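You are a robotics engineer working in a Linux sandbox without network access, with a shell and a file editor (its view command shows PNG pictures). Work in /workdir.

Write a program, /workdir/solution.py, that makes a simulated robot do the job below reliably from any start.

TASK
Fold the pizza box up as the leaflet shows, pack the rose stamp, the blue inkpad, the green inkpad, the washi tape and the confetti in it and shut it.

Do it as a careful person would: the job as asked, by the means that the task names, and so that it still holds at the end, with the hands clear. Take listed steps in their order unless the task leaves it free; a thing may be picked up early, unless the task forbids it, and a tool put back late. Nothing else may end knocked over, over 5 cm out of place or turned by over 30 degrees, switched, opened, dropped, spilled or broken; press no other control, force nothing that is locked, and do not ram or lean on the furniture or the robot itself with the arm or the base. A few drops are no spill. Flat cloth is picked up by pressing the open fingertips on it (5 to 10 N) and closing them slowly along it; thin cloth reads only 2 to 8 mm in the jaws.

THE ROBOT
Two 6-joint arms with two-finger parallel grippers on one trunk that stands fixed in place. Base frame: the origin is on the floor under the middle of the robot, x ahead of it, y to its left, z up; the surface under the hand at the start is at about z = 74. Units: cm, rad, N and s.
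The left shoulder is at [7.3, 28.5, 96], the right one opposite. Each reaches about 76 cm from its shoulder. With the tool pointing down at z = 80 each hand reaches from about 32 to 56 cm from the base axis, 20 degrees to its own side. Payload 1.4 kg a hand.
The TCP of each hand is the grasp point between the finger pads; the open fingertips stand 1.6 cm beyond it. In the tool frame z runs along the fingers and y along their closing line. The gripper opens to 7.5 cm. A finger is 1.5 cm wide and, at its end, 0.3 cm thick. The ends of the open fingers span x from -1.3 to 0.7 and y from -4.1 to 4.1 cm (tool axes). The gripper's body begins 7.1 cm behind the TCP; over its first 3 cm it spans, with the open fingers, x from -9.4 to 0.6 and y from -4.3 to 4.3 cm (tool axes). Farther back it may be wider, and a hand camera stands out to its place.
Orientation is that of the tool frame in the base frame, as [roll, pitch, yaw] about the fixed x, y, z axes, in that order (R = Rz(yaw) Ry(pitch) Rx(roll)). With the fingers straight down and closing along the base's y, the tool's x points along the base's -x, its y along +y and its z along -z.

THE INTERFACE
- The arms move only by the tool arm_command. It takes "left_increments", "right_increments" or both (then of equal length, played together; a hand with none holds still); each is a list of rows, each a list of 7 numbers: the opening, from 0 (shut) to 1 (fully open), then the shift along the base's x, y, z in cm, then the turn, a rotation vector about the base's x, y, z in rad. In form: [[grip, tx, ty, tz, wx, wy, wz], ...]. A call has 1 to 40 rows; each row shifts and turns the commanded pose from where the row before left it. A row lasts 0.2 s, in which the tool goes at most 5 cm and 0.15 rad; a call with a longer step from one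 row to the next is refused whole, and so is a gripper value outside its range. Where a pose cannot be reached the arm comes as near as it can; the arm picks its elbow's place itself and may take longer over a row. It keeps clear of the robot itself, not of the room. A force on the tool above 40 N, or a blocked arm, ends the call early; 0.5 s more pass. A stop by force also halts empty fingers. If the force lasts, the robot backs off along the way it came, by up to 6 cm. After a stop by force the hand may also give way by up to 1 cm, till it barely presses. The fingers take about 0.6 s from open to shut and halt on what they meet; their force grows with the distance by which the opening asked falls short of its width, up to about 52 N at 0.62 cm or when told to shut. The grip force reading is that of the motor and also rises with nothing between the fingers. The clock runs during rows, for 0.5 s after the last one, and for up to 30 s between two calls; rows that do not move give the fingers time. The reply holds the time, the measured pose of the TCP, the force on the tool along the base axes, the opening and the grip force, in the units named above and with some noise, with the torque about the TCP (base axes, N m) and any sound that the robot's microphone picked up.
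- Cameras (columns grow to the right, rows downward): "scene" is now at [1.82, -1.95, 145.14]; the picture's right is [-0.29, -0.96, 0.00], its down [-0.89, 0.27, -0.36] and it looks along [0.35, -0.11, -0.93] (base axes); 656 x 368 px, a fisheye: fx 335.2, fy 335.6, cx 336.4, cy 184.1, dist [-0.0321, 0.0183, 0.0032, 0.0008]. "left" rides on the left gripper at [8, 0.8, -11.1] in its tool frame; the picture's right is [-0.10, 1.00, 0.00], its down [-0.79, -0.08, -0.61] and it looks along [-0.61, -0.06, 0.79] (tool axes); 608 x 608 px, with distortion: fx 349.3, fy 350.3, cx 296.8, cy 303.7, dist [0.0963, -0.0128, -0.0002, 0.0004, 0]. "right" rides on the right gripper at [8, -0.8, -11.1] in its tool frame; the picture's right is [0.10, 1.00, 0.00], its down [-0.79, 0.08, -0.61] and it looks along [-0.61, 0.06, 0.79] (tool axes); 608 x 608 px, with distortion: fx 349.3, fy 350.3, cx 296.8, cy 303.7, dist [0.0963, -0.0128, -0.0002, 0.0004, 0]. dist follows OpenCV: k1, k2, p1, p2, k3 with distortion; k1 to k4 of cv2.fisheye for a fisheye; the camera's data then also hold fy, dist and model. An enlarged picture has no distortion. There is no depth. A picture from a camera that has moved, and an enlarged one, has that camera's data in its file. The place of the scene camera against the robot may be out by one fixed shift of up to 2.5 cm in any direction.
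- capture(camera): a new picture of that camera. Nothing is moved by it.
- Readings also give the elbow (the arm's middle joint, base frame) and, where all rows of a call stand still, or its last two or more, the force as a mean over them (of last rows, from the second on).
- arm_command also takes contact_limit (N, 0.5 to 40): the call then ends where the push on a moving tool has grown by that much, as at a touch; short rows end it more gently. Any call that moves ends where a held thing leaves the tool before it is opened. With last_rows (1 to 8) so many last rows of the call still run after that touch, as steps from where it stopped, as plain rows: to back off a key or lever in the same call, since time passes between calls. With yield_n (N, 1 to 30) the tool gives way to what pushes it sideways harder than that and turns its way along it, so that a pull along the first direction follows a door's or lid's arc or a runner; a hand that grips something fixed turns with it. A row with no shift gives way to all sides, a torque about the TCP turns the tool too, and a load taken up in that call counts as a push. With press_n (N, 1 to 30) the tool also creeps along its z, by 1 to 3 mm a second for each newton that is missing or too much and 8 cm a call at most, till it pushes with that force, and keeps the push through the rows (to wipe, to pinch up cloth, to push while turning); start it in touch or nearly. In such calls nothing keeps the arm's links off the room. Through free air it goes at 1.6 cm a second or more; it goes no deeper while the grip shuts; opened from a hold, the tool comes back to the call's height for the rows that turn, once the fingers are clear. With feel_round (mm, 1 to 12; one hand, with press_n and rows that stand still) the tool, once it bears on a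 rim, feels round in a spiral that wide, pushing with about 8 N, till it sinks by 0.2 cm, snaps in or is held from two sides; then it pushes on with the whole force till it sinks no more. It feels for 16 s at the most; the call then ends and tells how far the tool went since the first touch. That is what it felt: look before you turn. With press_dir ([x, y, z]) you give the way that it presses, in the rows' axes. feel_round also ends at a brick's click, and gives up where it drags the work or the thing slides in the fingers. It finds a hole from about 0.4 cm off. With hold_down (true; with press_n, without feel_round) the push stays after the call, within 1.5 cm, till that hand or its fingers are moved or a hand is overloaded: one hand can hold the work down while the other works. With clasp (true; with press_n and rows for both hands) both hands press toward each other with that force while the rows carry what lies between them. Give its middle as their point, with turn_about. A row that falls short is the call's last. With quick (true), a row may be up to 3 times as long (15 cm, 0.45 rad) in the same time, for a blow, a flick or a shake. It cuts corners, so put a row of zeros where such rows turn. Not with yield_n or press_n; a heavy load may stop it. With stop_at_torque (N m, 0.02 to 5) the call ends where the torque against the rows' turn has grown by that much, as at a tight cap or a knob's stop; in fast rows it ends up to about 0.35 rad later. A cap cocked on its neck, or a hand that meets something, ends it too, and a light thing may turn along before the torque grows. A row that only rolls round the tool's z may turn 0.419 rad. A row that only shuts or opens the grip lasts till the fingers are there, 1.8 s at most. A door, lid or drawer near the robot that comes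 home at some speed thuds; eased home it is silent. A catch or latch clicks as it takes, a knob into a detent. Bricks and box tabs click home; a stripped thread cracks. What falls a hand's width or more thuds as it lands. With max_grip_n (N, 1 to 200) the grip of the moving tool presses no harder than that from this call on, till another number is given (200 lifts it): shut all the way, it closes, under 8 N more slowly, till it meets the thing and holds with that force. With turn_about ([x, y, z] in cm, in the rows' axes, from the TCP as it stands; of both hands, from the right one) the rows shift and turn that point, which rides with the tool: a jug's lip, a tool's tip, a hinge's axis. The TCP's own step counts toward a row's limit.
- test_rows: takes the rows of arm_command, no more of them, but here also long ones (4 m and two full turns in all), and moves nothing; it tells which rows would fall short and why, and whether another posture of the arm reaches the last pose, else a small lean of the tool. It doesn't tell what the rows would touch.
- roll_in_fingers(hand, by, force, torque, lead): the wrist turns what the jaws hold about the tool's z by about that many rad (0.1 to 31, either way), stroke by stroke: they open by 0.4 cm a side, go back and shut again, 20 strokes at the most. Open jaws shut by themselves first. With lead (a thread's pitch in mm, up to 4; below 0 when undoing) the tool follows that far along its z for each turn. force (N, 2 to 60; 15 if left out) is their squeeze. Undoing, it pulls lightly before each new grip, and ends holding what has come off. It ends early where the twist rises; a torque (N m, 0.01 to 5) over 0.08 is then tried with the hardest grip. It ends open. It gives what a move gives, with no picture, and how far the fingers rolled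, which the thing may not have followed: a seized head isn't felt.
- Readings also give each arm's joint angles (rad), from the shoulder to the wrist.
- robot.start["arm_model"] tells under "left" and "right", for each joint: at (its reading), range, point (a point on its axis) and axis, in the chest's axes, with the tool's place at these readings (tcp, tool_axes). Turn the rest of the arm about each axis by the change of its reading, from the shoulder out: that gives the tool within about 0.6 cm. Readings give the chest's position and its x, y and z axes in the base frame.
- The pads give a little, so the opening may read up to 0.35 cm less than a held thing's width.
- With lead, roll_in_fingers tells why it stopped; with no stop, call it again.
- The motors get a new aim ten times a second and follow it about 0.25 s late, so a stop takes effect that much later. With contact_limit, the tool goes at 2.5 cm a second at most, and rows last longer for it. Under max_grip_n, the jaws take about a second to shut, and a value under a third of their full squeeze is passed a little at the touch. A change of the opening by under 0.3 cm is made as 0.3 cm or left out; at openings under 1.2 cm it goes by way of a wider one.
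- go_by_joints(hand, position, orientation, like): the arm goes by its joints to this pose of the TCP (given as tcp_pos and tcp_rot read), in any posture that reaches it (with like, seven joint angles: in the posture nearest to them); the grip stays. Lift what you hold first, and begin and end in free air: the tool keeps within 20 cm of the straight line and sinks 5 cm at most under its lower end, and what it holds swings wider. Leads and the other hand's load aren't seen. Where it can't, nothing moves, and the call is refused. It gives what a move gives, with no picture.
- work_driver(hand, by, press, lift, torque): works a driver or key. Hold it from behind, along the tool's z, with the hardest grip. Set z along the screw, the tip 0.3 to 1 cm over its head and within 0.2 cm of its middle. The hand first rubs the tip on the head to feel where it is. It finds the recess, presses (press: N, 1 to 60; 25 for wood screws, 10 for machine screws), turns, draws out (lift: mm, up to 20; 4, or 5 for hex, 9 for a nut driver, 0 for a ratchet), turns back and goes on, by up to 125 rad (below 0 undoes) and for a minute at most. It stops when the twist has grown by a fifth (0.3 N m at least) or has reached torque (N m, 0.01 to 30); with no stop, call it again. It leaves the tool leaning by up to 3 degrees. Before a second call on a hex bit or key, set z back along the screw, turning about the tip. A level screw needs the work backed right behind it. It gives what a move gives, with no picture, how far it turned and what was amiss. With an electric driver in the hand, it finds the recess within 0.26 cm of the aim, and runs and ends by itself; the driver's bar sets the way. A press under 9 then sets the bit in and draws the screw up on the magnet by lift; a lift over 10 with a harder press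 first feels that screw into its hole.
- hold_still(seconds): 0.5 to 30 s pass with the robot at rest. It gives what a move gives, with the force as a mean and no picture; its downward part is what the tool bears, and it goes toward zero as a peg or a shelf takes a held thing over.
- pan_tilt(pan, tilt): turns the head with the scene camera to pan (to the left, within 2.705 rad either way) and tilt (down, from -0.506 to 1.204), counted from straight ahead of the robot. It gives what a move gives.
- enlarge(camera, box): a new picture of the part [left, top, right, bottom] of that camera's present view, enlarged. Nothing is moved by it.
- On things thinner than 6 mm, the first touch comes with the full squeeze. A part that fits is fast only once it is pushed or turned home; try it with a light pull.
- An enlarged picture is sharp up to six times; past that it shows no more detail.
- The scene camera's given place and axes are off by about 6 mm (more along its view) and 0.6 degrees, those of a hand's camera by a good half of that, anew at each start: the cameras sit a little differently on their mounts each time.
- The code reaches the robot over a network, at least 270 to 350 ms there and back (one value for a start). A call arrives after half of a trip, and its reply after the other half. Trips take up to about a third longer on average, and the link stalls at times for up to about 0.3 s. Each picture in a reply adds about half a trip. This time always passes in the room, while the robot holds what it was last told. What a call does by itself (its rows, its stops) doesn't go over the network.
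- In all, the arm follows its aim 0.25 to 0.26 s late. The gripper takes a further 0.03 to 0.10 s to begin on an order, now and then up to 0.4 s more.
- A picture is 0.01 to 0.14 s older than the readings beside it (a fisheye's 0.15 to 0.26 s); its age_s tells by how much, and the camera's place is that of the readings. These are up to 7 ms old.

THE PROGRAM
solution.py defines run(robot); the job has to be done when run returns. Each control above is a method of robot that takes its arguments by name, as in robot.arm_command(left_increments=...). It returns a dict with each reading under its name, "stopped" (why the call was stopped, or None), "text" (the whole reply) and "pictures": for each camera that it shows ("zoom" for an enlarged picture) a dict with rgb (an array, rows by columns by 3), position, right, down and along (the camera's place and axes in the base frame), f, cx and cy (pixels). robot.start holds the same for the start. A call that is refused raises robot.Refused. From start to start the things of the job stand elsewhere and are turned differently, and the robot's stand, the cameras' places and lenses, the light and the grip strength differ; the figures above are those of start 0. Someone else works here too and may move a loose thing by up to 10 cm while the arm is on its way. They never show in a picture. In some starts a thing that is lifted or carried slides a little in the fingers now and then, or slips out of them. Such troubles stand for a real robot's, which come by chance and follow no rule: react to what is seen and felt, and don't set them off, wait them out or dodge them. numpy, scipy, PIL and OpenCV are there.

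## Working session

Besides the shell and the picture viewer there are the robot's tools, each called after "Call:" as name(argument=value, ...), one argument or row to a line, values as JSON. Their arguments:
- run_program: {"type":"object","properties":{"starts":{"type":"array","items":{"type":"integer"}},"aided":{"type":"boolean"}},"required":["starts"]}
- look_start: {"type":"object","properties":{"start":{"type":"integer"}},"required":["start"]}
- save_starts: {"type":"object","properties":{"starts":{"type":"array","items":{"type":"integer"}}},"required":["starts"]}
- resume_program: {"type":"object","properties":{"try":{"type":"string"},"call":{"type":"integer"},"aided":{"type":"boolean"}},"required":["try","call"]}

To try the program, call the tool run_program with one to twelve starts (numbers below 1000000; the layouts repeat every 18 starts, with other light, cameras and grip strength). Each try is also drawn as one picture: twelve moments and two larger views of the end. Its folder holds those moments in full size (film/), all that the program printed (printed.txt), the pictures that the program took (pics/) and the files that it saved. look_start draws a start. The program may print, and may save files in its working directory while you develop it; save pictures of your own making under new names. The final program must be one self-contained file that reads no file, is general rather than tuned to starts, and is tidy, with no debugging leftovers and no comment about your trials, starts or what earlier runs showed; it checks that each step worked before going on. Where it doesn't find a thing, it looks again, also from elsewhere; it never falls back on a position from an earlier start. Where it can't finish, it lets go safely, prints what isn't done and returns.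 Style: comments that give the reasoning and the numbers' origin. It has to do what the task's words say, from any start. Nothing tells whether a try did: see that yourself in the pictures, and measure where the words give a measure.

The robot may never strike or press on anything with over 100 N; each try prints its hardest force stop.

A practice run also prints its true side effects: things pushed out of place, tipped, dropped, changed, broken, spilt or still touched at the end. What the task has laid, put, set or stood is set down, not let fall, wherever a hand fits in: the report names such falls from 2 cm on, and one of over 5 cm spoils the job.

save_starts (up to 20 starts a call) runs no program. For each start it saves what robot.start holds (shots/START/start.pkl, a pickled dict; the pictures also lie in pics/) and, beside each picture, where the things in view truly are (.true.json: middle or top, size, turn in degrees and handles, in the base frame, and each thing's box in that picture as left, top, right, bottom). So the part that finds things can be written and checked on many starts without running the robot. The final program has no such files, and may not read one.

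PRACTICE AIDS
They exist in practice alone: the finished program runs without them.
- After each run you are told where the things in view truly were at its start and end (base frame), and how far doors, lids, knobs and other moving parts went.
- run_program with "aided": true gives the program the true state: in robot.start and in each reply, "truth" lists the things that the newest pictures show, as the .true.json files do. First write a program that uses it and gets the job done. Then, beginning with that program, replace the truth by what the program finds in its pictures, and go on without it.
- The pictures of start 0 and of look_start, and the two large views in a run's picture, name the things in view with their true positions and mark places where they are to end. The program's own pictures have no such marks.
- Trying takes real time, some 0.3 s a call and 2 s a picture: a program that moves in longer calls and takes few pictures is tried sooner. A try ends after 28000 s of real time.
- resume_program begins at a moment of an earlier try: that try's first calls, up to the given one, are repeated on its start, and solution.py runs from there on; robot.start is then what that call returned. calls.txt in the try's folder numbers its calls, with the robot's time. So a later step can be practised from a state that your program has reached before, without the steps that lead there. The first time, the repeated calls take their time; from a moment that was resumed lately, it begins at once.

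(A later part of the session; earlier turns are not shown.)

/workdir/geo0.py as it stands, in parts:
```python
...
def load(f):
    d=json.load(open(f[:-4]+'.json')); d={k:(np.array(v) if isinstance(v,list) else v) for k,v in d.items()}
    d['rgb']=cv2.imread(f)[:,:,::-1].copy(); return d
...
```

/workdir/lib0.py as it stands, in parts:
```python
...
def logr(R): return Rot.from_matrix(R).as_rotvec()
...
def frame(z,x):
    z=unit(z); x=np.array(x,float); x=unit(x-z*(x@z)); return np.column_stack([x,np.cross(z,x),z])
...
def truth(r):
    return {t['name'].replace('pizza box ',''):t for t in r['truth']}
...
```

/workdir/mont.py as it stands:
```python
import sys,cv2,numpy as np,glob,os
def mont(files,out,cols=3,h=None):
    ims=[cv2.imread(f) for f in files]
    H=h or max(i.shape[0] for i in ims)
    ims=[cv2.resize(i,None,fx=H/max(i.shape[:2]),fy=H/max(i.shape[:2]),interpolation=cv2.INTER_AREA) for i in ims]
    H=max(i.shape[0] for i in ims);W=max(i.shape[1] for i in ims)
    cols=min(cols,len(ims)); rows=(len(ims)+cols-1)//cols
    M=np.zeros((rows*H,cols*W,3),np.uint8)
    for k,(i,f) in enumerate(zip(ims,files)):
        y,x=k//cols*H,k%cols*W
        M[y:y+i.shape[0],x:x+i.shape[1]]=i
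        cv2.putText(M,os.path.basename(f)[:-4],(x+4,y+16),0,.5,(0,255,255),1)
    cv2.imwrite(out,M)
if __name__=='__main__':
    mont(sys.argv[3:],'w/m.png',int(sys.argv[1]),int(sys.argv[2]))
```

Call:
run_program(
  starts=[5],
  aided=true,
)

```text
start 5: the program ran to its end; ended at 77 s after 41 calls; force stops 0; side effects: kit box is still touched; picture: runs/004_start5/film.png
truly, at the start (base frame, cm): pizza box middle [37.0, 19.5, 74.1], turned 3.0 degrees; rose stamp middle [45.7, -8.8, 75.4], turned -82.0 degrees; pizza box inside top [37.0, 19.7, 74.2], turned 3.0 degrees; blue inkpad middle [52.9, -8.3, 75.3], turned -91.0 degrees; green inkpad middle [53.2, -15.5, 75.3], turned -84.0 degrees; washi tape middle [46.0, -15.9, 75.3], turned -87.0 degrees; confetti middle [38.7, -12.6, 75.4], turned -87.0 degrees; gift goods tray middle [45.9, -12.2, 74.6], turned -87.0 degrees; pizza box left side middle [26.3, 18.9, 74.1], turned to -0.0 degrees (shut 90.0, open 0.0); pizza box left front ear middle [26.8, 9.2, 74.1], turned to -0.0 degrees (shut 90.0, open 0.0); pizza box front wall middle [37.5, 9.9, 74.1], turned to -0.0 degrees (shut 90.0, open 0.0); pizza box wall top middle [37.7, 7.0, 74.1], turned to -0.0 degrees (shut 90.0, open 0.0); pizza box left back ear middle [25.8, 28.5, 74.1], turned to 0.0 degrees (shut 90.0, open 0.0); pizza box inner wall middle [37.8, 4.2, 74.1], turned to -0.0 degrees (shut 90.0, open 0.0); pizza box back wall middle [36.4, 29.1, 74.1], turned to -0.0 degrees (shut 90.0, open 0.0); pizza box right side middle [47.7, 20.1, 74.1], turned to -0.0 degrees (shut 90.0, open 0.0)
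truly, at the end (base frame, cm): pizza box middle [37.7, 20.8, 74.1], turned 4.0 degrees; pizza box inside top [37.7, 20.9, 74.2], turned 4.0 degrees; blue inkpad middle [52.9, -8.3, 75.3], turned -91.0 degrees; pizza box front wall middle [38.4, 11.2, 74.1], turned to 0.0 degrees (shut 90.0, open 0.0); pizza box right side middle [48.4, 21.6, 74.1], turned to 0.3 degrees (shut 90.0, open 0.0); pizza box wall top middle [38.6, 8.3, 74.1], turned to -0.0 degrees (shut 90.0, open 0.0); pizza box right back ear middle [47.6, 31.1, 74.1], turned to 0.0 degrees (shut 90.0, open 0.0); pizza box left front ear middle [27.7, 10.4, 74.1], turned to 0.0 degrees (shut 90.0, open 0.0); pizza box left side middle [27.0, 20.0, 74.1], turned to 0.0 degrees (shut 90.0, open 0.0); pizza box inner wall middle [38.8, 5.5, 74.1], turned to -0.0 degrees (shut 90.0, open 0.0); pizza box right front ear middle [49.0, 11.9, 74.1], turned to 0.0 degrees (shut 90.0, open 0.0); pizza box back wall middle [37.0, 30.4, 74.1], turned to 0.0 degrees (shut 90.0, open 0.0); pizza box leaflet middle [66.6, 24.0, 87.3], turned -89.0 degrees; pizza box left back ear middle [26.3, 29.6, 74.1], turned to 0.0 degrees (shut 90.0, open 0.0); pizza box right lid wing middle [45.9, 40.6, 74.1], turned to 0.0 degrees (shut 90.0, open 0.0); pizza box lid middle [36.3, 39.6, 74.1], turned to -0.0 degrees (shut 90.0, open 0.0)
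truly, parts that move: pizza box left side turns from 90 (shut) to 0 (open) degrees: -0 at the start, -0 to -0 on the way, 0 at the end; pizza box left front ear turns from 90 (shut) to 0 (open) degrees: -0 at the start, -0 to -0 on the way, 0 at the end; pizza box front wall turns from 90 (shut) to 0 (open) degrees: -0 at the start, -0 to -0 on the way, 0 at the end; pizza box wall top turns from 90 (shut) to 0 (open) degrees: -0 at the start, -0 to -0 on the way, -0 at the end; pizza box left back ear turns from 90 (shut) to 0 (open) degrees: 0 at the start, 0 to 0 on the way, 0 at the end; pizza box inner wall turns from 90 (shut) to 0 (open) degrees: -0 at the start, -0 to -0 on the way, -0 at the end; pizza box back wall turns from 90 (shut) to 0 (open) degrees: -0 at the start, -0 to -0 on the way, 0 at the end; pizza box right side turns from 90 (shut) to 0 (open) degrees: -0 at the start, -0 to 3.4 on the way, 0.3 at the end
-2.27 -0.52] F [-1.9 -2.4  5.1] gap 0.0
1 left t 19.9 p [51.75 23.43 76.92] err [-0.05  0.07  0.32] rerr [-0.11 -0.1   0.32] F [ 0.  -0.2  0.9] gap 0.0
0.5 left t 21.4 p [51.72 23.44 76.37] err [-0.08  0.08  0.27] rerr [-0.11 -0.04  0.32] F [-2.  -0.7  1. ] gap 0.0
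0 left t 22.8 p [51.66 23.46 75.83] err [-0.14  0.1   0.23] rerr [-0.01  0.21  0.26] F [-1.7  0.3  0.4] gap 0.0
-0.3 left t 24.2 p [51.8  23.46 75.71] err [-0.    0.1   0.41] rerr [-0.11 -0.1   0.26] F [-1.   0.4  1.8] gap 0.0
14 left t 26.1 p [51.65 23.39 75.74] err [0.85 0.09 0.34] rerr [-0.48 -1.61  0.21] F [3.3 0.4 1.7] gap 0.0
13.5 left t 27.6 p [51.42 23.34 75.75] err [1.12 0.07 0.35] rerr [-0.5  -2.24  0.1 ] F [1.9 0.5 1.1] gap 0.0
13 left t 29.0 p [51.21 23.28 75.78] err [1.4  0.04 0.38] rerr [-0.53 -2.82 -0.01] F [ 3.6 -0.1  0.4] gap 0.0
12.5 left t 30.4 p [51.14 23.26 75.8 ] err [1.83 0.05 0.4 ] rerr [-0.7  -3.75 -0.05] F [ 4.7  0.1 -0.2] gap 0.0
box [37.7, 20.7, 74.1] 4.0 t0 
10 left t 32.8 p [51.05 23.34 76.14] err [ 1.88  0.13 -0.01] rerr [-0.47 -3.91 -0.11] F [ 4.5  0.9 -0.6] gap 0.0
box [37.7, 20.7, 74.1] 4.0 t0 RS=3
20 left t 34.2 p [49.34 23.44 76.58] err [ 0.36  0.24 -0.29] rerr [ 0.33 -0.7  -0.2 ] F [-1.2 -0.6  0.1] gap 0.0
box [37.6, 20.7, 74.1] 4.0 t0 
30 left t 36.2 p [48.84 23.45 77.19] err [ 0.18  0.27 -0.36] rerr [ 0.52 -0.06 -0.19] F [ 1.5 -0.3 -1.2] gap 0.0
box [37.6, 20.7, 74.1] 4.0 t0 
45 left t 37.8 p [48.03 23.42 78.11] err [ 0.05  0.28 -0.33] rerr [ 0.51  0.12 -0.08] F [ 1.5 -0.1 -1.7] gap 0.0
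box [37.6, 20.7, 74.1] 4.0 t0 
60 left t 39.4 p [47.08 23.4  78.78] err [-0.01  0.31 -0.34] rerr [ 0.61  0.41 -0.08] F [ 2.  -0.2 -0.3] gap 0.0
box [37.6, 20.7, 74.1] 4.0 t0 
box [37.6, 20.7, 74.1] 4.0 t0 
8.5 left t 42.2 p [45.18 23.27 78.37] err [-0.13  0.29 -0.23] rerr [ 0.65  0.64 -0.13] F [ 1.9 -0.9 -0.6] gap 0.0
box [37.6, 20.7, 74.1] 4.0 t0 
  back box [37.6, 20.8, 74.1] 4.0 t0 
7 left t 48.1 p [43.7  23.14 78.36] err [-0.12  0.24 -0.24] rerr [ 0.54  0.52 -0.08] F [1.5 0.1 0. ] gap 0.0
box [37.6, 20.8, 74.1] 4.0 t0 
  back box [37.7, 20.8, 74.1] 4.0 t0 
5.5 left t 54.7 p [42.89 22.98 78.56] err [ 0.57  0.17 -0.04] rerr [ 0.17 -0.89  0.21] F [3.7 0.7 0.6] gap 0.0
box [37.7, 20.8, 74.1] 4.0 t0 
  back box [37.7, 20.8, 74.1] 4.0 t0 
4.5 left t 62.0 p [43.12 22.76 78.67] err [1.8  0.01 0.07] rerr [-0.58 -3.35  0.92] F [ 4.9  1.5 -1.5] gap 0.0
box [37.7, 20.8, 74.1] 4.0 t0 
  back box [37.7, 20.8, 74.1] 4.0 t0 
box [37.7, 20.8, 74.1] 4.0 t0 
box [37.7, 20.8, 74.1] 4.0 t0
```

```bash
cd /workdir && head -8 runs/004_start5/printed.txt; ls runs/004_start5/pics/*.png; python3 mont.py 3 608 $(ls runs/004_start5/pics/*.png | tail -8 | head -6)
```

```text
1 right t 8.2 p [34.85 14.51 76.38] err [0.08 0.04 0.16] rerr [ 0.22 -0.19 -0.43] F [0.3 0.4 0.5] gap 0.0
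0.5 right t 9.6 p [34.94 14.65 76.32] err [0.17 0.18 0.6 ] rerr [ 0.58 -0.37 -0.43] F [ 0.6 -0.2  1.4] gap 0.0
0 right t 11.0 p [35.14 14.89 76.27] err [0.37 0.42 1.05] rerr [ 1.16 -0.76 -0.4 ] F [-1.7 -1.3  3.2] gap 0.0
-0.5 right t 12.4 p [35.33 15.18 76.26] err [0.56 0.71 1.54] rerr [ 1.82 -1.23 -0.51] F [-1.2 -1.3  3.7] gap 0.0
-1 right t 13.9 p [35.5  15.45 76.23] err [0.73 0.98 2.01] rerr [ 2.5  -1.66 -0.47] F [-1.  -1.5  3.4] gap 0.0
-1.5 right t 15.3 p [35.7  15.71 76.2 ] err [0.93 1.24 2.48] rerr [ 3.35 -2.27 -0.52] F [-1.9 -2.4  5.1] gap 0.0
1 left t 19.9 p [51.75 23.43 76.92] err [-0.05  0.07  0.32] rerr [-0.11 -0.1   0.32] F [ 0.  -0.2  0.9] gap 0.0
0.5 left t 21.4 p [51.72 23.44 76.37] err [-0.08  0.08  0.27] rerr [-0.11 -0.04  0.32] F [-2.  -0.7  1. ] gap 0.0
runs/004_start5/pics/000_left.png
runs/004_start5/pics/000_right.png
runs/004_start5/pics/000_scene.png
runs/004_start5/pics/003_scene.png
runs/004_start5/pics/019_left.png
runs/004_start5/pics/025_left.png
runs/004_start5/pics/026_zoom.png
runs/004_start5/pics/030_left.png
runs/004_start5/pics/035_left.png
runs/004_start5/pics/036_zoom.png
runs/004_start5/pics/049_left.png
runs/004_start5/pics/050_zoom.png
```

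View /workdir/w/m.png

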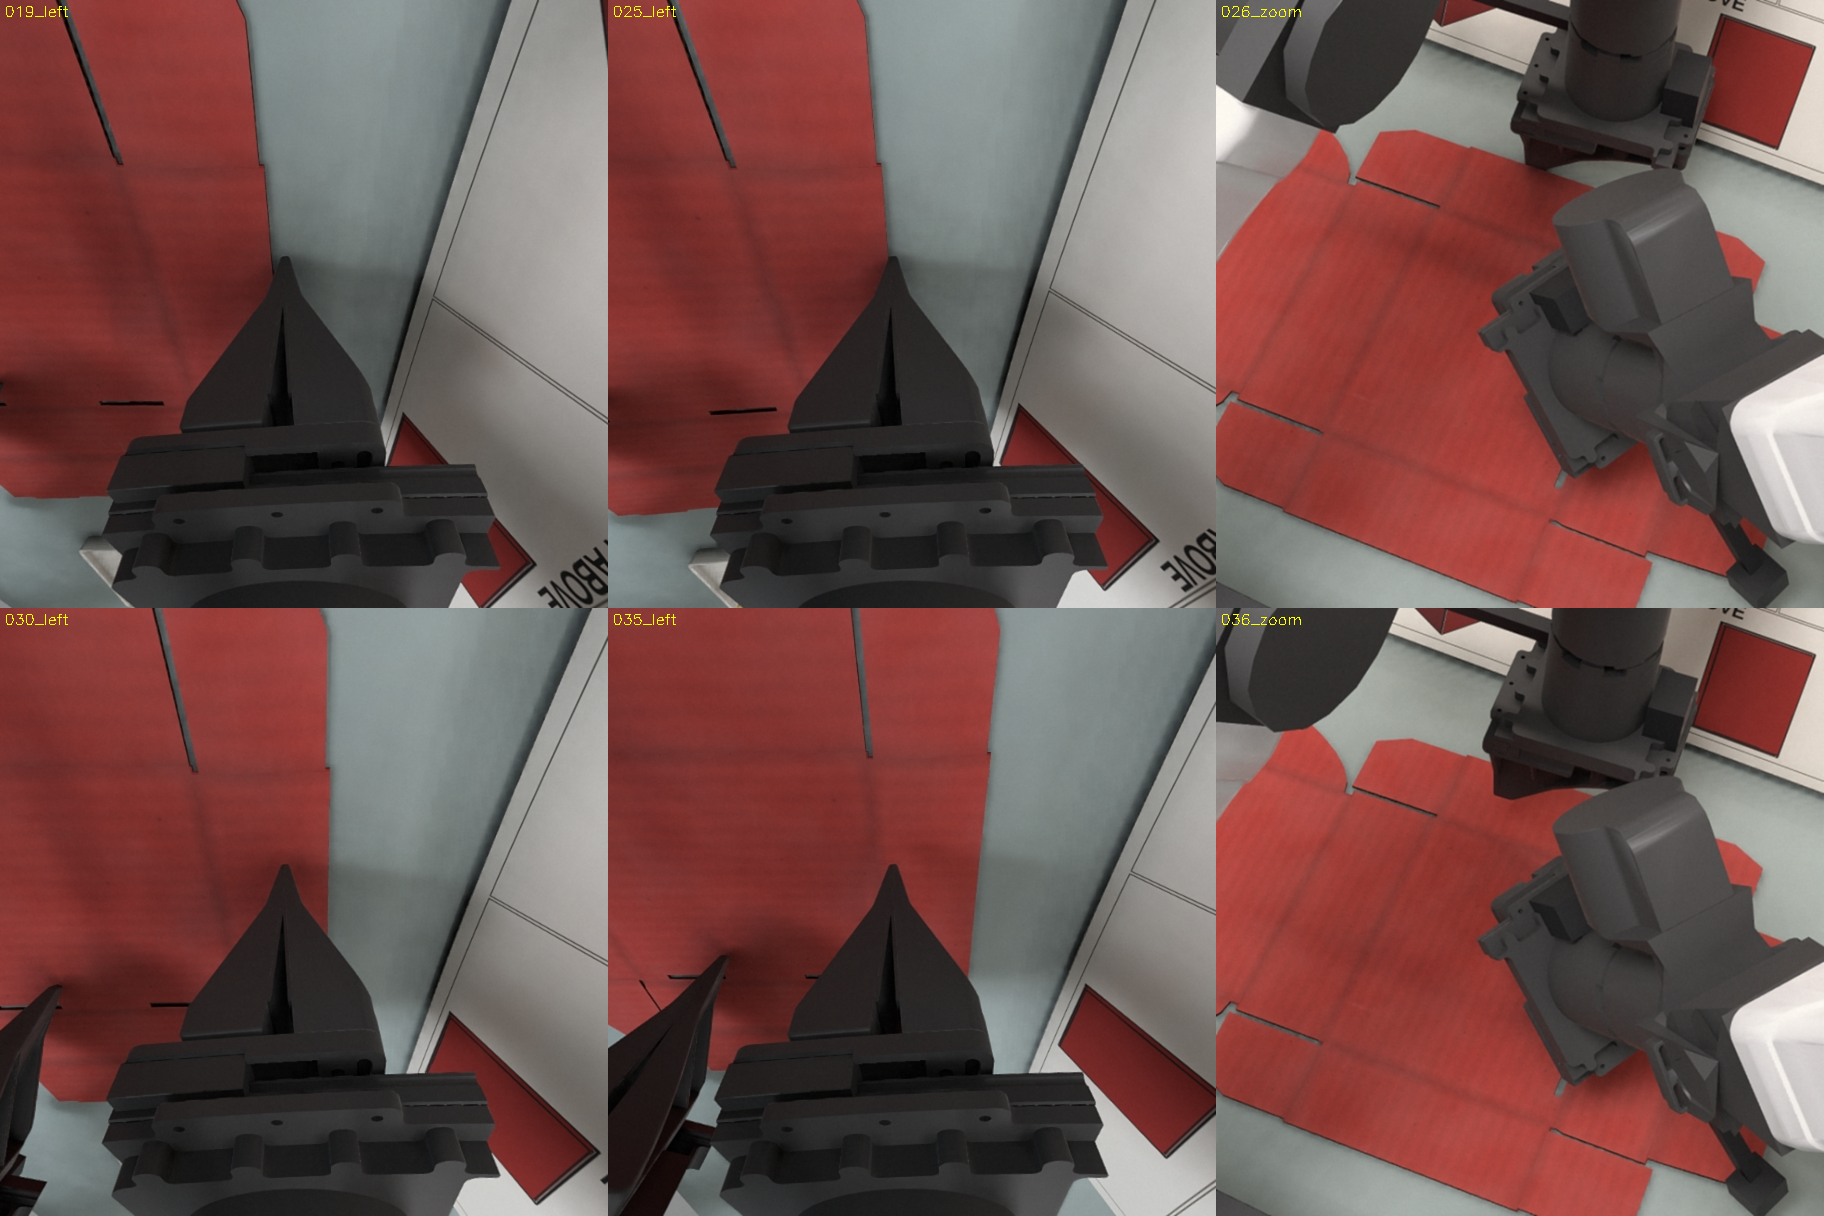

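```bash
cd /workdir && mkdir -p src && cat > src/a_base.py <<'EOF'
import numpy as np
import cv2
from scipy.spatial.transform import Rotation

UP = np.array([0.0, 0.0, 1.0])
HANDS = ("left", "right")
TABLE = 74.0


def unit(v):
    v = np.asarray(v, float)
    return v / np.linalg.norm(v)


def turn(vector):
    """Rotation matrix of a rotation vector."""
    return cv2.Rodrigues(np.asarray(vector, float))[0]


def turn_of(matrix):
    """Rotation vector of a rotation matrix."""
    return Rotation.from_matrix(matrix).as_rotvec()


def axes(z, x):
    """Tool axes with the fingers along z and the camera side as near to x as can be."""
    z = unit(z)
    x = unit(np.asarray(x, float) - z * np.dot(x, z))
    return np.column_stack([x, np.cross(z, x), z])


class Chain:
    """Kinematics of one arm, from robot.start["arm_model"]."""

    def __init__(self, start, hand):
        model = start["arm_model"][hand]
        used = [0, 1, 3, 4, 5, 6]
        chest = np.array(start["chest position"], float)
        self.used = used
        self.at = np.array(model["at"])[used]
        self.low, self.high = np.array(model["range"])[used].T
        self.points = np.array(model["point"])[used] + chest
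        self.dirs = np.array([unit(a) for a in np.array(model["axis"])[used]])
        self.tcp = np.array(model["tcp"]) + chest
        u, _, vt = np.linalg.svd(np.array(model["tool_axes"]).T)
        self.tool = u @ vt

    def forward(self, q):
        """TCP, tool axes, and each joint's point and axis at the joint angles q."""
        R, t = np.eye(3), np.zeros(3)
        points, dirs = np.empty((6, 3)), np.empty((6, 3))
        for i in range(6):
            points[i], dirs[i] = R @ self.points[i] + t, R @ self.dirs[i]
            step = turn(dirs[i] * (q[i] - self.at[i]))
            R, t = step @ R, step @ (t - points[i]) + points[i]
        return R @ self.tcp + t, R @ self.tool, points, dirs

    def inverse(self, p, R, q):
        """Joint angles nearest to q for a pose, and by how much (cm) they miss it."""
        q = np.array(q, float)
        for _ in range(40):
            p0, R0, points, dirs = self.forward(q)
            miss = np.r_[p - p0, 20 * turn_of(R @ R0.T)]
            if miss @ miss < 1e-6:
                break
            J = np.vstack([np.cross(dirs, p0 - points).T, 20 * dirs.T])
            step = np.linalg.solve(J.T @ J + 0.5 * np.eye(6), J.T @ miss)
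            step *= min(1.0, 0.4 / max(np.abs(step).max(), 1e-9))
            new = np.clip(q + step, self.low, self.high)
            if np.abs(new - q).max() < 1e-5:
                break
            q = new
        return q, float(np.linalg.norm(miss))
EOF
cat > lib1.py <<'EOF'
import pickle,time
np.set_printoptions(precision=2,suppress=True,linewidth=200)
rv=turn; logr=turn_of; frame=axes
def rpy(a): return Rotation.from_euler('xyz',a).as_matrix()
DOWN=frame([0,0,-1],[-1,0,0])
class Rob:
    def __init__(s,robot):
        s.r=robot; s.last=robot.start
        s.cmd={h:s.meas(h) for h in HANDS}
        s.grip={h:min(1,s.last[h+'_finger_gap']/7.5) for h in HANDS}
        s.chain={h:Chain(robot.start,h) for h in HANDS}
        s.log=[]
    def meas(s,h): return np.array(s.last[h+'_tcp_pos'],float),rpy(s.last[h+'_tcp_rot'])
    def q(s,h): return np.array(s.last[h+'_joint angles'])[[0,1,3,4,5,6]]
    def force(s,h): return np.array(s.last[h+'_contact_force'])
    def go(s,step=4,rstep=.14,hold=0,kw={},**T):
        n=1
        for h,(p,R,g) in T.items():
            p0,R0=s.cmd[h]
            n=max(n,int(np.ceil(np.linalg.norm(np.array(p)-p0)/step)),int(np.ceil(np.linalg.norm(logr(R@R0.T))/rstep)))
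        rows={h:[[g,*((np.array(p)-s.cmd[h][0])/n),*(logr(R@s.cmd[h][1].T)/n)]]*n+[[g,0,0,0,0,0,0]]*hold for h,(p,R,g) in T.items()}
        for i in range(0,n+hold,40):
            s.last=s.r.arm_command(**{h+'_increments':[[float(x) for x in r] for r in v[i:i+40]] for h,v in rows.items()},**kw)
            if s.last['stopped']: print('STOP',s.last['stopped']); break
        for h,(p,R,g) in T.items():
            s.cmd[h]=(np.array(p,float),R); s.grip[h]=g
        s.log.append(dict(cmd=dict(s.cmd),rep={k:v for k,v in s.last.items() if k!='pictures'}))
        return s.last
    def cap(s,cam):
        r=s.r.capture(camera=cam); s.log.append(dict(cmd=dict(s.cmd),rep={k:v for k,v in s.last.items() if k!='pictures'},cam=cam,pic=r['pictures'][cam])); return r['pictures'][cam]
    def save(s): pickle.dump((s.r.start,s.log),open('log.pkl','wb'))
    def rep(s,h,tag=''):
        p,R=s.meas(h); c,Rc=s.cmd[h]
        print(tag,h,'t',s.last['time'],'p',p,'err',p-c,'rerr',np.degrees(logr(R@Rc.T)),'F',s.force(h),'gap',s.last[h+'_finger_gap'])
EOF
sed -n '/^def truth/,$p' lib0.py >> lib1.py
cat > e3.py <<'EOF'
def run(robot):
    b=Rob(robot)
    T=truth(robot.start)['pizza box']
    c=np.array([*T['centre'][:2],74.0]); B=rv([0,0,np.radians(T['yaw'])])
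    W=lambda u,v,z: c+B@np.array([u,v,z])
    rng=np.random.default_rng(0)
    park={'left':([25,45,100],DOWN,0),'right':([25,-40,100],DOWN,0)}
    b.go(**park)
    for h in HANDS:
        k=0
        while k<14:
            z=unit([*rng.uniform(-.7,.7,2),-1]); a=rng.uniform(-1.7,1.7)
            R=frame(z,[-np.cos(a),np.sin(a),0]); p=W(rng.uniform(-9,9),rng.uniform(-12,12),rng.uniform(8,14))
            q,m=b.chain[h].inverse(p,R,b.q(h))
            if m>.1 or np.min(np.minimum(q-b.chain[h].low,b.chain[h].high-q))<.15 or p[0]>45 or (p-20*z)[0]<24 or (p-20*z)[0]>48: continue
            k+=1
            b.go(**{h:(p,R,0)},hold=2); b.cap(h)
            if k%2==0:
                d=unit(rng.normal(size=3))*1.5
                b.go(**{h:(p+d,R,0)}); b.go(**{h:(p,R,0)},hold=2); b.cap(h)
        b.go(**{h:park[h]})
    b.save()
EOF
cat src/a_base.py lib1.py e3.py > solution.py
```

```text
(no output)
```

Call:
run_program(
  starts=[11],
  aided=true,
)

```text
start 11: the program ran to its end; ended at 163 s after 101 calls; force stops 0; side effects: none; picture: runs/005_start11/film.png
truly, at the start (base frame, cm): pizza box middle [33.0, 9.3, 74.1], turned -5.0 degrees; rose stamp middle [34.0, -28.1, 75.4], turned 88.0 degrees; pizza box inside top [33.0, 9.4, 74.2], turned -5.0 degrees; blue inkpad middle [26.8, -27.4, 75.3], turned 79.0 degrees; green inkpad middle [27.7, -20.3, 75.3], turned 86.0 degrees; washi tape middle [34.9, -21.1, 75.3], turned 83.0 degrees; confetti middle [41.6, -25.7, 75.4], turned 83.0 degrees; gift goods tray middle [34.4, -24.8, 74.6], turned 83.0 degrees; pizza box front wall middle [32.1, -0.4, 74.1], turned to -0.0 degrees (shut 90.0, open 0.0); pizza box left front ear middle [21.4, 0.6, 74.1], turned to -0.0 degrees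 (shut 90.0, open 0.0); pizza box wall top middle [31.8, -3.2, 74.1], turned to -0.0 degrees (shut 90.0, open 0.0); pizza box inner wall middle [31.5, -6.0, 74.1], turned to -0.0 degrees (shut 90.0, open 0.0); pizza box left side middle [22.3, 10.3, 74.1], turned to -0.0 degrees (shut 90.0, open 0.0); pizza box right front ear middle [42.7, -1.4, 74.1], turned to -0.0 degrees (shut 90.0, open 0.0); folded cream t-shirt middle [51.2, -50.5, 77.1], turned -89.0 degrees; pizza box right side middle [43.6, 8.2, 74.1], turned to -0.0 degrees (shut 90.0, open 0.0)
truly, at the end (base frame, cm): pizza box middle [33.0, 9.3, 74.1], turned -5.0 degrees; rose stamp middle [34.0, -28.1, 75.4], turned 88.0 degrees; pizza box inside top [33.0, 9.4, 74.2], turned -5.0 degrees; blue inkpad middle [26.8, -27.4, 75.3], turned 79.0 degrees; green inkpad middle [27.7, -20.3, 75.3], turned 86.0 degrees; washi tape middle [34.9, -21.1, 75.3], turned 83.0 degrees; confetti middle [41.6, -25.7, 75.4], turned 83.0 degrees; pizza box lid flap middle [35.6, 36.7, 74.1], turned to 0.0 degrees (shut 90.0, open 0.0); pizza box left lid wing middle [25.1, 29.3, 74.1], turned to 0.0 degrees (shut 90.0, open 0.0); gift goods tray middle [34.4, -24.8, 74.6], turned 83.0 degrees; pizza box lid middle [34.8, 28.0, 74.1], turned to 0.0 degrees (shut 90.0, open 0.0); folded cream t-shirt middle [51.2, -50.5, 77.1], turned -89.0 degrees; pizza box left back ear middle [23.2, 19.8, 74.1], turned to 0.0 degrees (shut 90.0, open 0.0); folded cream t-shirt middle [51.5, -50.1, 75.0], turned -91.0 degrees; pizza box right lid wing middle [44.4, 27.4, 74.1], turned to 0.0 degrees (shut 90.0, open 0.0); pizza box back wall middle [33.9, 18.9, 74.1], turned to -0.0 degrees (shut 90.0, open 0.0)
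truly, parts that move: pizza box front wall turns from 90 (shut) to 0 (open) degrees: -0 at the start, -0 to -0 on the way, -0 at the end; pizza box left front ear turns from 90 (shut) to 0 (open) degrees: -0 at the start, -0 to -0 on the way, -0 at the end; pizza box wall top turns from 90 (shut) to 0 (open) degrees: -0 at the start, -0 to -0 on the way, -0 at the end; pizza box inner wall turns from 90 (shut) to 0 (open) degrees: -0 at the start, -0 to -0 on the way, -0 at the end; pizza box left side turns from 90 (shut) to 0 (open) degrees: -0 at the start, -0 to -0 on the way, -0 at the end; pizza box right front ear turns from 90 (shut) to 0 (open) degrees: -0 at the start, -0 to -0 on the way, -0 at the end; pizza box right side turns from 90 (shut) to 0 (open) degrees: -0 at the start, -0 to -0 on the way, -0 at the end; pizza box lid flap turns from 90 (shut) to 0 (open) degrees: 0 at the start, 0 to 0 on the way, 0 at the end
```

```bash
cd /workdir && cat > src/b_box.py <<'EOF'


# The blank, in its own frame: u across (right side at +u), v from the front wall toward the lid,
# origin under the middle of the bottom. Each panel: parent, a point on its crease, the crease's
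# axis (a positive angle folds it up and in) and its outline as it lies flat.
CARD = 0.16


def _both(half):
    return half + [(-u, v) for u, v in reversed(half)]


def _panels():
    panels = {
        "bottom": (None, None, None, _both([(8.13, -7.06), (8.13, 7.06)])),
        "front": ("bottom", (0, -7.06), (-1, 0), _both([(8.2, -12.3), (8.2, -7.06)])),
        "top": ("front", (0, -12.23), (-1, 0), _both([(7.9, -12.81), (7.9, -12.23)])),
        "inner": ("top", (0, -12.81), (-1, 0), _both(
            [(2.7, -17.9), (2.95, -18.17), (6.05, -18.17), (6.3, -17.9), (7.6, -17.9), (7.88, -12.81)])),
        "back": ("bottom", (0, 7.06), (1, 0), _both([(8.15, 7.06), (8.15, 12.3)])),
        "lid": ("back", (0, 12.2), (1, 0), _both([(7.78, 12.2), (7.78, 25.5)])),
        "flap": ("lid", (0, 25.4), (1, 0), _both([(7.3, 25.4), (6.1, 29.95)])),
    }
    for s, name in ((-1, "L"), (1, "R")):
        def mirrored(points):
            return [(s * u, v) for u, v in points][::s]
        panels["side" + name] = ("bottom", (s * 8.13, 0), (0, -s), mirrored(
            [(8.13, -6.88), (13.3, -6.88), (13.3, 6.88), (8.13, 6.88)]))
        ear = [(8.4, 6.78), (13.15, 6.78), (13.15, 10.75), (12.15, 12.75), (8.4, 12.75)]
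        panels["earB" + name] = ("side" + name, (0, 6.78), (1, 0), mirrored(ear))
        panels["earF" + name] = ("side" + name, (0, -6.78), (-1, 0), mirrored([(u, -v) for u, v in ear[::-1]]))
        panels["wing" + name] = ("lid", (s * 7.66, 0), (0, -s), mirrored(
            [(7.66, 12.85), (8.55, 13.0), (9.45, 13.55), (10.35, 14.5), (11.25, 15.85), (12.15, 17.6),
             (12.15, 23.3), (7.66, 25.0)]))
    return panels


PANELS = _panels()
OUTLINES = {n: np.array([(u, v, CARD / 2) for u, v in p[3]]) for n, p in PANELS.items()}


def panel_frames(angles):
    """For each panel the (R, t) that takes its flat points to their folded place; angles in degrees."""
    frames = {}
    for name, (parent, point, axis, _) in PANELS.items():
        if parent is None:
            frames[name] = np.eye(3), np.zeros(3)
            continue
        R0, t0 = frames[parent]
        R = turn(np.radians(angles.get(name, 0.0)) * np.array([*axis, 0.0]))
        pivot = np.array([*point, CARD / 2])
        frames[name] = R0 @ R, R0 @ (pivot - R @ pivot) + t0
    return frames


class View:
    """A picture with its camera; R's columns are the picture's right, down and along."""

    def __init__(self, picture):
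        self.rgb = picture["rgb"]
        self.p = np.array(picture["position"], float)
        u, _, vt = np.linalg.svd(np.column_stack([picture[k] for k in ("right", "down", "along")]))
        self.R = u @ vt
        self.f = np.array([picture["f"], picture.get("fy", picture["f"])], float)
        self.c = np.array([picture["cx"], picture["cy"]], float)
        self.model, self.dist = picture.get("model"), picture.get("dist")

    def pixels(self, local):
        """Pixels of points given in the camera's axes."""
        X, Y, Z = np.moveaxis(local, -1, 0)
        if self.model == "fisheye":
            r = np.maximum(np.hypot(X, Y), 1e-9)
            t = np.arctan2(r, Z)
            k = self.dist
            scale = t * (1 + k[0] * t**2 + k[1] * t**4 + k[2] * t**6 + k[3] * t**8) / r
            x, y = X * scale, Y * scale
        else:
            Z = np.maximum(Z, 0.3)
            x, y = X / Z, Y / Z
            if self.model == "radial":
                k1, k2, p1, p2, k3 = self.dist
                r2 = np.minimum(x * x + y * y, 2.0)  # the polynomial holds only within the picture
                s = 1 + k1 * r2 + k2 * r2**2 + k3 * r2**3
                x, y = (x * s + 2 * p1 * x * y + p2 * (r2 + 2 * x * x),
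                        y * s + p1 * (r2 + 2 * y * y) + 2 * p2 * x * y)
        return np.stack([x, y], -1) * self.f + self.c

    def project(self, points):
        return self.pixels((np.asarray(points, float) - self.p) @ self.R)
EOF
cat > an1.py <<'EOF'
exec(open('src/a_base.py').read()+open('src/b_box.py').read()+open('lib1.py').read())
import sys
from scipy.optimize import least_squares
from scipy.ndimage import map_coordinates
def flat_edges():
    polys=[OUTLINES[n][:,:2] for n in PANELS]
    P=[];N=[]
    for poly in polys:
        for a,b in zip(poly,np.roll(poly,-1,0)):
            L=np.linalg.norm(b-a)
            if L<.8: continue
            d=(b-a)/L; n=np.array([d[1],-d[0]])
            for s in np.arange(.3,L-.29,.3):
                p=a+d*s
                if all(cv2.pointPolygonTest(q.astype(np.float32),tuple(map(float,p+n*k)),False)<0 for q in polys for k in(.15,.5)): P.append(p);N.append(n)
    return np.c_[P,np.full(len(P),CARD)],np.c_[N,np.zeros(len(P))]
EP,EN=flat_edges()
def redness(rgb):
    f=cv2.GaussianBlur(rgb.astype(np.float32),(0,0),.8)
    return (f[...,0]-(f[...,1]+f[...,2])/2)/(f.sum(2)+30), f.sum(2)/3
def pnp(view,c,B,radii=(45,30,15,8,4,3)):
    red,val=redness(view.rgb); P=c+EP@B.T; N=EN@B.T
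    H,Wd=red.shape
    for rad in radii:
        loc=(P-view.p)@view.R; q=view.project(P); 
        T=np.cross(UP,N); t=view.project(P+.05*T)-q; t/=np.linalg.norm(t,axis=1)[:,None]+1e-9
        n=np.c_[t[:,1],-t[:,0]]; n*=np.sign(((view.project(P+.05*N)-q)*n).sum(1))[:,None]
        ok=(loc[:,2]>3)&(q[:,0]>5)&(q[:,0]<Wd-5)&(q[:,1]>5)&(q[:,1]<H-5)
        s=np.arange(-rad-6,rad+6.1,.5); X=q[ok,None]+n[ok,None]*s[None,:,None]
        r=map_coordinates(red,[X[...,1],X[...,0]],order=1,mode='nearest'); v=map_coordinates(val,[X[...,1],X[...,0]],order=1,mode='nearest')
        rv_=r*v
        cross=(r[:,:-1]>.12)&(r[:,1:]<=.12)
        i=np.arange(12,len(s)-13); good=cross[:,i]&(r[:,i-8]>.17)&(r[:,i+12]<.06)&(v[:,i+12]>70)
        cost=np.where(good,np.abs(s[i]),1e9); j=cost.argmin(1); has=cost.min(1)<1e8; j=i[j]
        k=np.arange(len(j)); 
        # half height of the red excess
        half=rv_[k,j-8]/2; off=np.zeros(len(j))
        for m in k[has]:
            seg=rv_[m,j[m]-8:j[m]+8]; w=np.argmax(seg<half[m]); off[m]=s[j[m]-8+w-1]+.5*(seg[w-1]-half[m])/max(seg[w-1]-seg[w],1e-6) if w>0 else s[j[m]]
        Pk=P[ok][has]; nk=n[ok][has]; tk=(q[ok]+n[ok]*off[:,None])[has]
        if len(Pk)<15: return None
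        p0,R0=view.p.copy(),view.R.copy()
        f=lambda x:np.r_[((view.pixels((Pk-p0-x[:3])@(turn(x[3:]/20)@R0))-tk)*nk).sum(1),x*.3]
        sol=least_squares(f,np.zeros(6),loss='cauchy',f_scale=max(.7,rad/5))
        view.p=p0+sol.x[:3]; view.R=turn(sol.x[3:]/20)@R0
    e=f(sol.x)[:-6]; J=sol.jac
    return len(Pk),np.median(np.abs(e)),np.sqrt(np.diag(np.linalg.inv(J.T@J))),Pk,e
def draw(view,c,B,ang={},col=(0,255,0)):
    im=view.rgb[:,:,::-1].copy(); F=panel_frames(ang)
    for n,o in OUTLINES.items():
        R,t=F[n]; o=np.concatenate([np.linspace(a,b,12) for a,b in zip(o,np.roll(o,-1,0))]); Pw=c+(o@R.T+t)@B.T
        q=view.project(Pw); z=(Pw-view.p)@view.R[:,2]
        for a,b,za in zip(q[:-1],q[1:],z):
            if za>2: cv2.line(im,tuple((a*16).astype(int).tolist()),tuple((b*16).astype(int).tolist()),col,1,cv2.LINE_AA,4)
    return im
def boxpose(T):
    c=np.array([*T['pizza box']['centre'][:2],74.0]); y=np.radians(T['pizza box']['yaw'])
    return c,turn([0,0,y])
if __name__=='__main__':
    start,log=pickle.load(open(sys.argv[1]+'/log.pkl','rb'))
    c,B=boxpose(truth(start)); B=turn([0,0,np.radians(-5.4)]); ch={h:Chain(start,h) for h in HANDS}; ims=[]; out=[]
    for e in log:
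        if 'cam' not in e: continue
        h=e['cam']; r=e['rep']; q=np.array(r[h+'_joint angles'])[[0,1,3,4,5,6]]
        p,R=np.array(r[h+'_tcp_pos']),rpy(r[h+'_tcp_rot']); pf,Rf,_,_=ch[h].forward(q)
        v=View(e['pic']); p0,R0=v.p.copy(),v.R.copy(); res=pnp(v,c,B)
        if res is None: print(h,'none'); continue
        D=v.R@R0.T; tip=p+1.6*R[:,2]; tt=v.p+D@(tip-p0)
        print(h[0],'fk',round(np.linalg.norm(pf-p),2),'n',res[0],round(res[1],2),'sd',round(res[2].max(),2),'tip',tt-tip,'rot',np.degrees(logr(D)).round(1),'q',q)
        ims.append(cv2.resize(draw(v,c,B),(304,304),interpolation=cv2.INTER_AREA)); out.append((h,q,p,R,p0,R0,v.p,v.R,res,e['cmd'][h]))
    pickle.dump((start,out),open('w/cal.pkl','wb'))
    while len(ims)%7: ims.append(ims[0]*0)
    cv2.imwrite('w/m.png',np.vstack([np.hstack(ims[i:i+7]) for i in range(0,len(ims),7)]))
EOF
python3 an1.py runs/005_start11
```

```text
l fk 0.04 n 130 0.13 sd 0.28 tip [ 0.54 -0.47 -0.54] rot [ 1.8 -4.9  1.6] q [0.48 0.72 1.51 0.92 1.91 0.32]
l fk 0.06 n 127 0.17 sd 0.41 tip [-0.29 -0.41  0.51] rot [-0.6 -3.9  0.3] q [ 0.52  0.44  1.79  0.7   1.52 -1.18]
l fk 0.06 n 128 0.17 sd 0.4 tip [-0.3  -0.38  0.53] rot [-0.7 -3.9  0.3] q [ 0.52  0.42  1.8   0.69  1.51 -1.18]
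l fk 0.04 n 178 0.08 sd 0.08 tip [ 0.01 -0.47  0.63] rot [ 0.6 -3.4  0.6] q [0.35 0.04 2.22 0.61 1.71 0.99]
l fk 0.07 n 180 0.1 sd 0.06 tip [ 0.35 -0.63 -0.23] rot [ 0.4 -3.8  0. ] q [0.59 0.76 1.36 1.23 1.55 1.2 ]
l fk 0.03 n 183 0.09 sd 0.07 tip [ 0.34 -0.6  -0.22] rot [ 0.4 -3.8  0. ] q [0.59 0.75 1.38 1.24 1.55 1.2 ]
l fk 0.06 n 182 0.18 sd 0.11 tip [-0.2  -0.39 -0.79] rot [-0.6 -4.8 -0.5] q [ 0.57  0.87  1.53  1.39  1.63 -0.45]
l fk 0.03 n 97 0.07 sd 0.36 tip [ 0.21  0.03 -0.04] rot [-0.3 -2.1 -0.9] q [0.47 0.83 1.41 0.89 1.08 0.59]
l fk 0.03 n 98 0.07 sd 0.37 tip [ 0.13 -0.08  0.05] rot [-0.3 -2.  -1.1] q [0.48 0.82 1.41 0.88 1.08 0.59]
l fk 0.05 n 228 0.18 sd 0.06 tip [-0.1  -0.04  0.47] rot [ 0.8 -3.8  0.5] q [ 0.3   0.06  2.35  0.55  1.34 -0.24]
l fk 0.04 n 205 0.26 sd 0.11 tip [-0.09 -0.42  0.24] rot [-0.3 -4.   0.3] q [ 0.6   0.38  1.86  0.92  1.6  -0.36]
l fk 0.04 n 206 0.29 sd 0.11 tip [-0.08 -0.38  0.22] rot [-0.3 -4.   0.3] q [ 0.59  0.38  1.85  0.94  1.6  -0.37]
l fk 0.06 n 211 0.12 sd 0.19 tip [-0.18 -1.07  0.28] rot [-1.  -3.7  0.1] q [0.84 0.49 1.66 1.15 2.18 1.66]
l fk 0.03 n 156 0.16 sd 0.06 tip [-0.06 -0.53 -0.84] rot [ 0.1 -4.6 -1. ] q [0.58 0.81 1.63 1.31 1.51 0.19]
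l fk 0.03 n 151 0.17 sd 0.16 tip [-0.19 -0.42 -1.24] rot [ 0.8 -5.6 -1.1] q [0.58 0.81 1.63 1.32 1.51 0.19]
l fk 0.06 n 85 0.15 sd 0.16 tip [ 0.08 -0.1   0.75] rot [ 0.1 -2.   0.3] q [0.5  0.6  1.76 0.55 1.32 1.38]
l fk 0.07 n 195 0.18 sd 0.09 tip [ 0.27 -0.59  0.39] rot [-0.1 -3.7  0.3] q [0.51 0.31 2.12 0.84 2.02 1.73]
l fk 0.06 n 194 0.16 sd 0.09 tip [ 0.28 -0.58  0.37] rot [-0.2 -3.8  0.3] q [0.5  0.32 2.12 0.83 2.02 1.73]
l fk 0.05 n 134 0.13 sd 0.29 tip [-0.01 -0.5   0.98] rot [-0.3 -1.6  0.6] q [0.65 0.48 1.86 0.41 1.88 1.18]
l fk 0.05 n 126 0.15 sd 0.46 tip [ 0.37 -0.63  0.53] rot [-0.4 -0.7 -0.1] q [ 0.56  0.48  1.81  0.65  2.13 -0.12]
l fk 0.04 n 126 0.16 sd 0.45 tip [ 0.35 -0.6   0.52] rot [-0.4 -0.8 -0.1] q [ 0.56  0.48  1.81  0.65  2.14 -0.12]
r fk 0.05 n 208 0.16 sd 0.08 tip [ 0.68 -1.32 -0.78] rot [-3.7 -0.7  3.8] q [ 1.11  1.16  0.54  1.09  1.65 -0.04]
r fk 0.03 n 178 0.11 sd 0.09 tip [ 0.51 -1.08 -0.17] rot [-3.1  1.   4.2] q [ 0.93  0.89  1.03  1.12  1.72 -0.22]
r fk 0.02 n 176 0.1 sd 0.09 tip [ 0.61 -1.16 -0.18] rot [-3.1  1.   4.1] q [ 0.93  0.89  1.03  1.12  1.72 -0.22]
r fk 0.04 n 214 0.11 sd 0.07 tip [ 0.58 -0.94 -0.77] rot [-3.2 -1.2  3.6] q [ 0.82  0.61  1.66  0.36  1.37 -0.65]
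r fk 0.01 n 215 0.29 sd 0.07 tip [-0.03 -0.77  0.09] rot [-0.9  1.3  4.1] q [0.95 1.   1.02 1.32 1.49 1.1 ]
r fk 0.01 n 212 0.28 sd 0.07 tip [-0.02 -0.78  0.1 ] rot [-0.9  1.4  4. ] q [0.95 1.   1.02 1.32 1.49 1.1 ]
r fk 0.02 n 108 0.09 sd 0.33 tip [-0.41  0.06 -0.97] rot [-4.5  1.8  3.4] q [0.9  0.62 1.52 0.61 2.01 1.76]
r fk 0.06 n 125 0.15 sd 0.2 tip [-0.53 -0.19 -0.35] rot [-2.6  2.6  4. ] q [0.87 0.59 1.59 1.   1.96 1.8 ]
r fk 0.05 n 126 0.16 sd 0.22 tip [-0.47 -0.22 -0.34] rot [-2.6  2.4  3.9] q [0.88 0.58 1.6  0.99 1.96 1.8 ]
r fk 0.03 n 153 0.12 sd 0.14 tip [ 0.95 -0.94 -0.23] rot [-4.7  0.2  3.4] q [ 1.08  0.83  1.17  0.79  1.96 -0.57]
r fk 0.07 n 199 0.12 sd 0.06 tip [ 0.32 -1.27 -0.26] rot [-3.7  0.9  4. ] q [ 0.92  0.42  1.81  0.62  1.84 -0.11]
r fk 0.05 n 203 0.14 sd 0.06 tip [ 0.3  -1.26 -0.27] rot [-3.7  0.9  4. ] q [ 0.92  0.42  1.82  0.61  1.83 -0.11]
r fk 0.06 n 166 0.33 sd 0.22 tip [-0.29 -0.04  0.26] rot [0.1 0.7 4. ] q [0.79 0.82 1.31 1.27 1.18 1.44]
r fk 0.08 n 160 0.14 sd 0.14 tip [-0.67 -0.38 -0.7 ] rot [-1.5 -0.7  4.1] q [0.76 1.07 0.8  1.   1.23 1.37]
r fk 0.04 n 161 0.14 sd 0.15 tip [-0.44 -0.55 -0.7 ] rot [-1.6 -0.7  3.8] q [0.75 1.07 0.8  0.99 1.23 1.37]
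r fk 0.04 n 132 0.15 sd 0.22 tip [-0.18  0.17 -1.33] rot [-4.8  0.3  2.5] q [0.84 0.64 1.79 0.04 1.72 1.74]
r fk 0.07 n 214 0.14 sd 0.07 tip [ 0.71 -1.19 -0.6 ] rot [-3.3 -0.6  3.7] q [ 0.93  0.63  1.52  0.58  1.55 -0.42]
r fk 0.03 n 215 0.15 sd 0.08 tip [ 0.72 -1.2  -0.62] rot [-3.3 -0.6  3.8] q [ 0.92  0.62  1.52  0.59  1.54 -0.43]
r fk 0.03 n 171 0.44 sd 0.18 tip [-0.58 -0.29 -0.19] rot [-1.   0.1  4.2] q [0.73 0.88 1.14 1.16 1.31 1.31]
r fk 0.07 n 185 0.13 sd 0.21 tip [ 0.02 -1.05 -0.48] rot [-4.   0.6  3.6] q [0.93 0.79 1.14 0.89 1.75 0.29]
r fk 0.03 n 182 0.13 sd 0.2 tip [ 0.06 -1.1  -0.42] rot [-4.1  0.5  3.5] q [0.92 0.77 1.15 0.88 1.75 0.28]
```

```bash
cd /workdir && cat > an2.py <<'EOF'
exec(open('an1.py').read().split("if __name__")[0])
start,out=pickle.load(open('w/cal.pkl','rb'))
MASS=np.array([0.15,1.24,0.85,0.46,0.35,0.55])
def gravity(ch,q):
    p,R,pts,dirs=ch.forward(q)
    com=np.array([pts[0],(pts[1]+pts[2])/2,(pts[2]+pts[3])/2,(pts[3]+pts[4])/2,(pts[4]+pts[5])/2,pts[5]+3*R[:,2]])
    return np.array([sum(np.cross(com[j]-pts[i],-9.81*MASS[j]*UP)@dirs[i] for j in range(i,6))/100 for i in range(6)])
for h in HANDS:
    ch=Chain(start,h); D=[o for o in out if o[0]==h and o[8][2].max()<.3]
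    qs=[ch.inverse(o[2],o[3],o[1])[0] for o in D]; G=np.array([gravity(ch,q) for q in qs])
    for mode in ['off','off+flex','off+flex+lash','off+flex+lash+scale']:
        def res(x,show=False):
            r=[]
            for o,q,g in zip(D,qs,G):
                dq=x[:6].copy()
                if 'flex' in mode: dq=dq+x[12:18]*g
                if 'lash' in mode: dq=dq+x[18:24]*np.tanh(g/.03)
                if 'scale' in mode: dq=dq+x[24:30]*(q-np.mean(qs,0))
                p,R,_,_=ch.forward(q+dq)
                cp=o[3].T@(o[4]-o[2])+x[6:9]; cR=turn(x[9:12])@o[3].T@o[5]
                Rc=R@cR; pc=p+R@cp
                Dm=o[7]@Rc.T; tip=p+1.6*R[:,2]
                r.append(np.r_[o[6]+Dm@(tip-pc)-tip,20*logr(Dm)])
            r=np.array(r)
            if show: return r
            return np.r_[r.ravel()/.15,x[:6]/.03,x[6:9]/.3,x[9:12]/.006,x[12:18]/.02,x[18:24]/.02,x[24:30]/.02]
        s=least_squares(res,np.zeros(30)); r=res(s.x,True); x=s.x
        print(h,mode,'rms',r.std(0),'\n  off',np.degrees(x[:6]),'cam',x[6:9],np.degrees(x[9:12]),'flex',np.degrees(x[12:18]),'lash',np.degrees(x[18:24]),'sc',x[24:]*100)
    print('G',G.mean(0),G.std(0))
    print('track err',np.degrees(np.array([q-ch.inverse(*o[9],q)[0] for o,q in zip(D,qs)])).std(0))
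EOF
python3 an2.py
```

```text
left off rms [0.19 0.15 0.34 0.16 0.22 0.16] 
  off [ 1.02 -1.8   3.85 -5.25  1.42  1.45] cam [ 0.01 -0.37 -0.63] [-0.82 -0.34  0.04] flex [0. 0. 0. 0. 0. 0.] lash [0. 0. 0. 0. 0. 0.] sc [0. 0. 0. 0. 0. 0.]
left off+flex rms [0.22 0.14 0.22 0.15 0.18 0.15] 
  off [ 1.02 -4.08  5.12 -4.34  1.45  1.45] cam [ 0.1  -0.35 -0.3 ] [-0.72 -0.33  0.03] flex [ 0.    0.26 -0.47  1.7   0.31  0.  ] lash [0. 0. 0. 0. 0. 0.] sc [0. 0. 0. 0. 0. 0.]
left off+flex+lash rms [0.21 0.14 0.22 0.15 0.17 0.15] 
  off [ 1.   -2.86  3.73 -4.36  1.48  1.43] cam [ 0.11 -0.36 -0.31] [-0.69 -0.3   0.04] flex [-0.    0.27 -0.53  2.03  0.16  0.  ] lash [-0.   -1.27  1.66 -0.11  0.04  0.  ] sc [0. 0. 0. 0. 0. 0.]
left off+flex+lash+scale rms [0.21 0.13 0.21 0.15 0.18 0.15] 
  off [ 0.97 -1.96  3.11 -4.24  1.44  1.4 ] cam [ 0.12 -0.37 -0.23] [-0.72 -0.3   0.04] flex [-0.    0.08 -0.32  1.76 -0.09  0.  ] lash [-0.   -0.87  1.38 -0.09  0.04  0.  ] sc [ 1.46  2.29 -0.04 -0.41 -0.19 -0.38]
G [ 0.    7.39  3.87  0.02 -0.05 -0.  ] [0.   1.5  0.49 0.37 0.1  0.  ]
track err [0.21 0.41 0.32 0.41 0.29 0.3 ]
right off rms [0.17 0.15 0.1  0.1  0.09 0.08] 
  off [-0.42  1.94 -2.53  2.54  0.58 -4.55] cam [ 0.53 -0.05 -0.12] [ 0.06  0.32 -0.17] flex [0. 0. 0. 0. 0. 0.] lash [0. 0. 0. 0. 0. 0.] sc [0. 0. 0. 0. 0. 0.]
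right off+flex rms [0.15 0.15 0.1  0.08 0.05 0.08] 
  off [-0.4   2.23 -2.01  2.51  0.52 -4.52] cam [ 0.53 -0.07  0.04] [ 0.17  0.28 -0.16] flex [ 0.   -0.04 -0.16  0.95  0.58 -0.  ] lash [0. 0. 0. 0. 0. 0.] sc [0. 0. 0. 0. 0. 0.]
right off+flex+lash rms [0.15 0.15 0.1  0.08 0.05 0.08] 
  off [-0.4   1.58 -1.57  2.53  0.53 -4.52] cam [ 0.53 -0.07  0.05] [ 0.18  0.29 -0.16] flex [-0.   -0.05 -0.11  0.9   0.06 -0.  ] lash [-0.    0.7  -0.7   0.02  0.1  -0.  ] sc [0. 0. 0. 0. 0. 0.]
right off+flex+lash+scale rms [0.09 0.1  0.09 0.09 0.04 0.07] 
  off [-0.39 -0.07 -2.28  2.82  0.55 -4.5 ] cam [ 0.51 -0.06  0.04] [ 0.14  0.27 -0.17] flex [ 0.    0.22  0.04  0.74  0.12 -0.  ] lash [-0.   -0.03 -1.01  0.02  0.13 -0.  ] sc [-2.21 -0.48  2.08  0.78 -0.29  0.33]
G [ 0.    9.67  4.6   0.38 -0.02  0.  ] [0.   1.17 0.29 0.29 0.1  0.  ]
track err [0.21 0.54 0.57 0.36 0.31 0.3 ]
```

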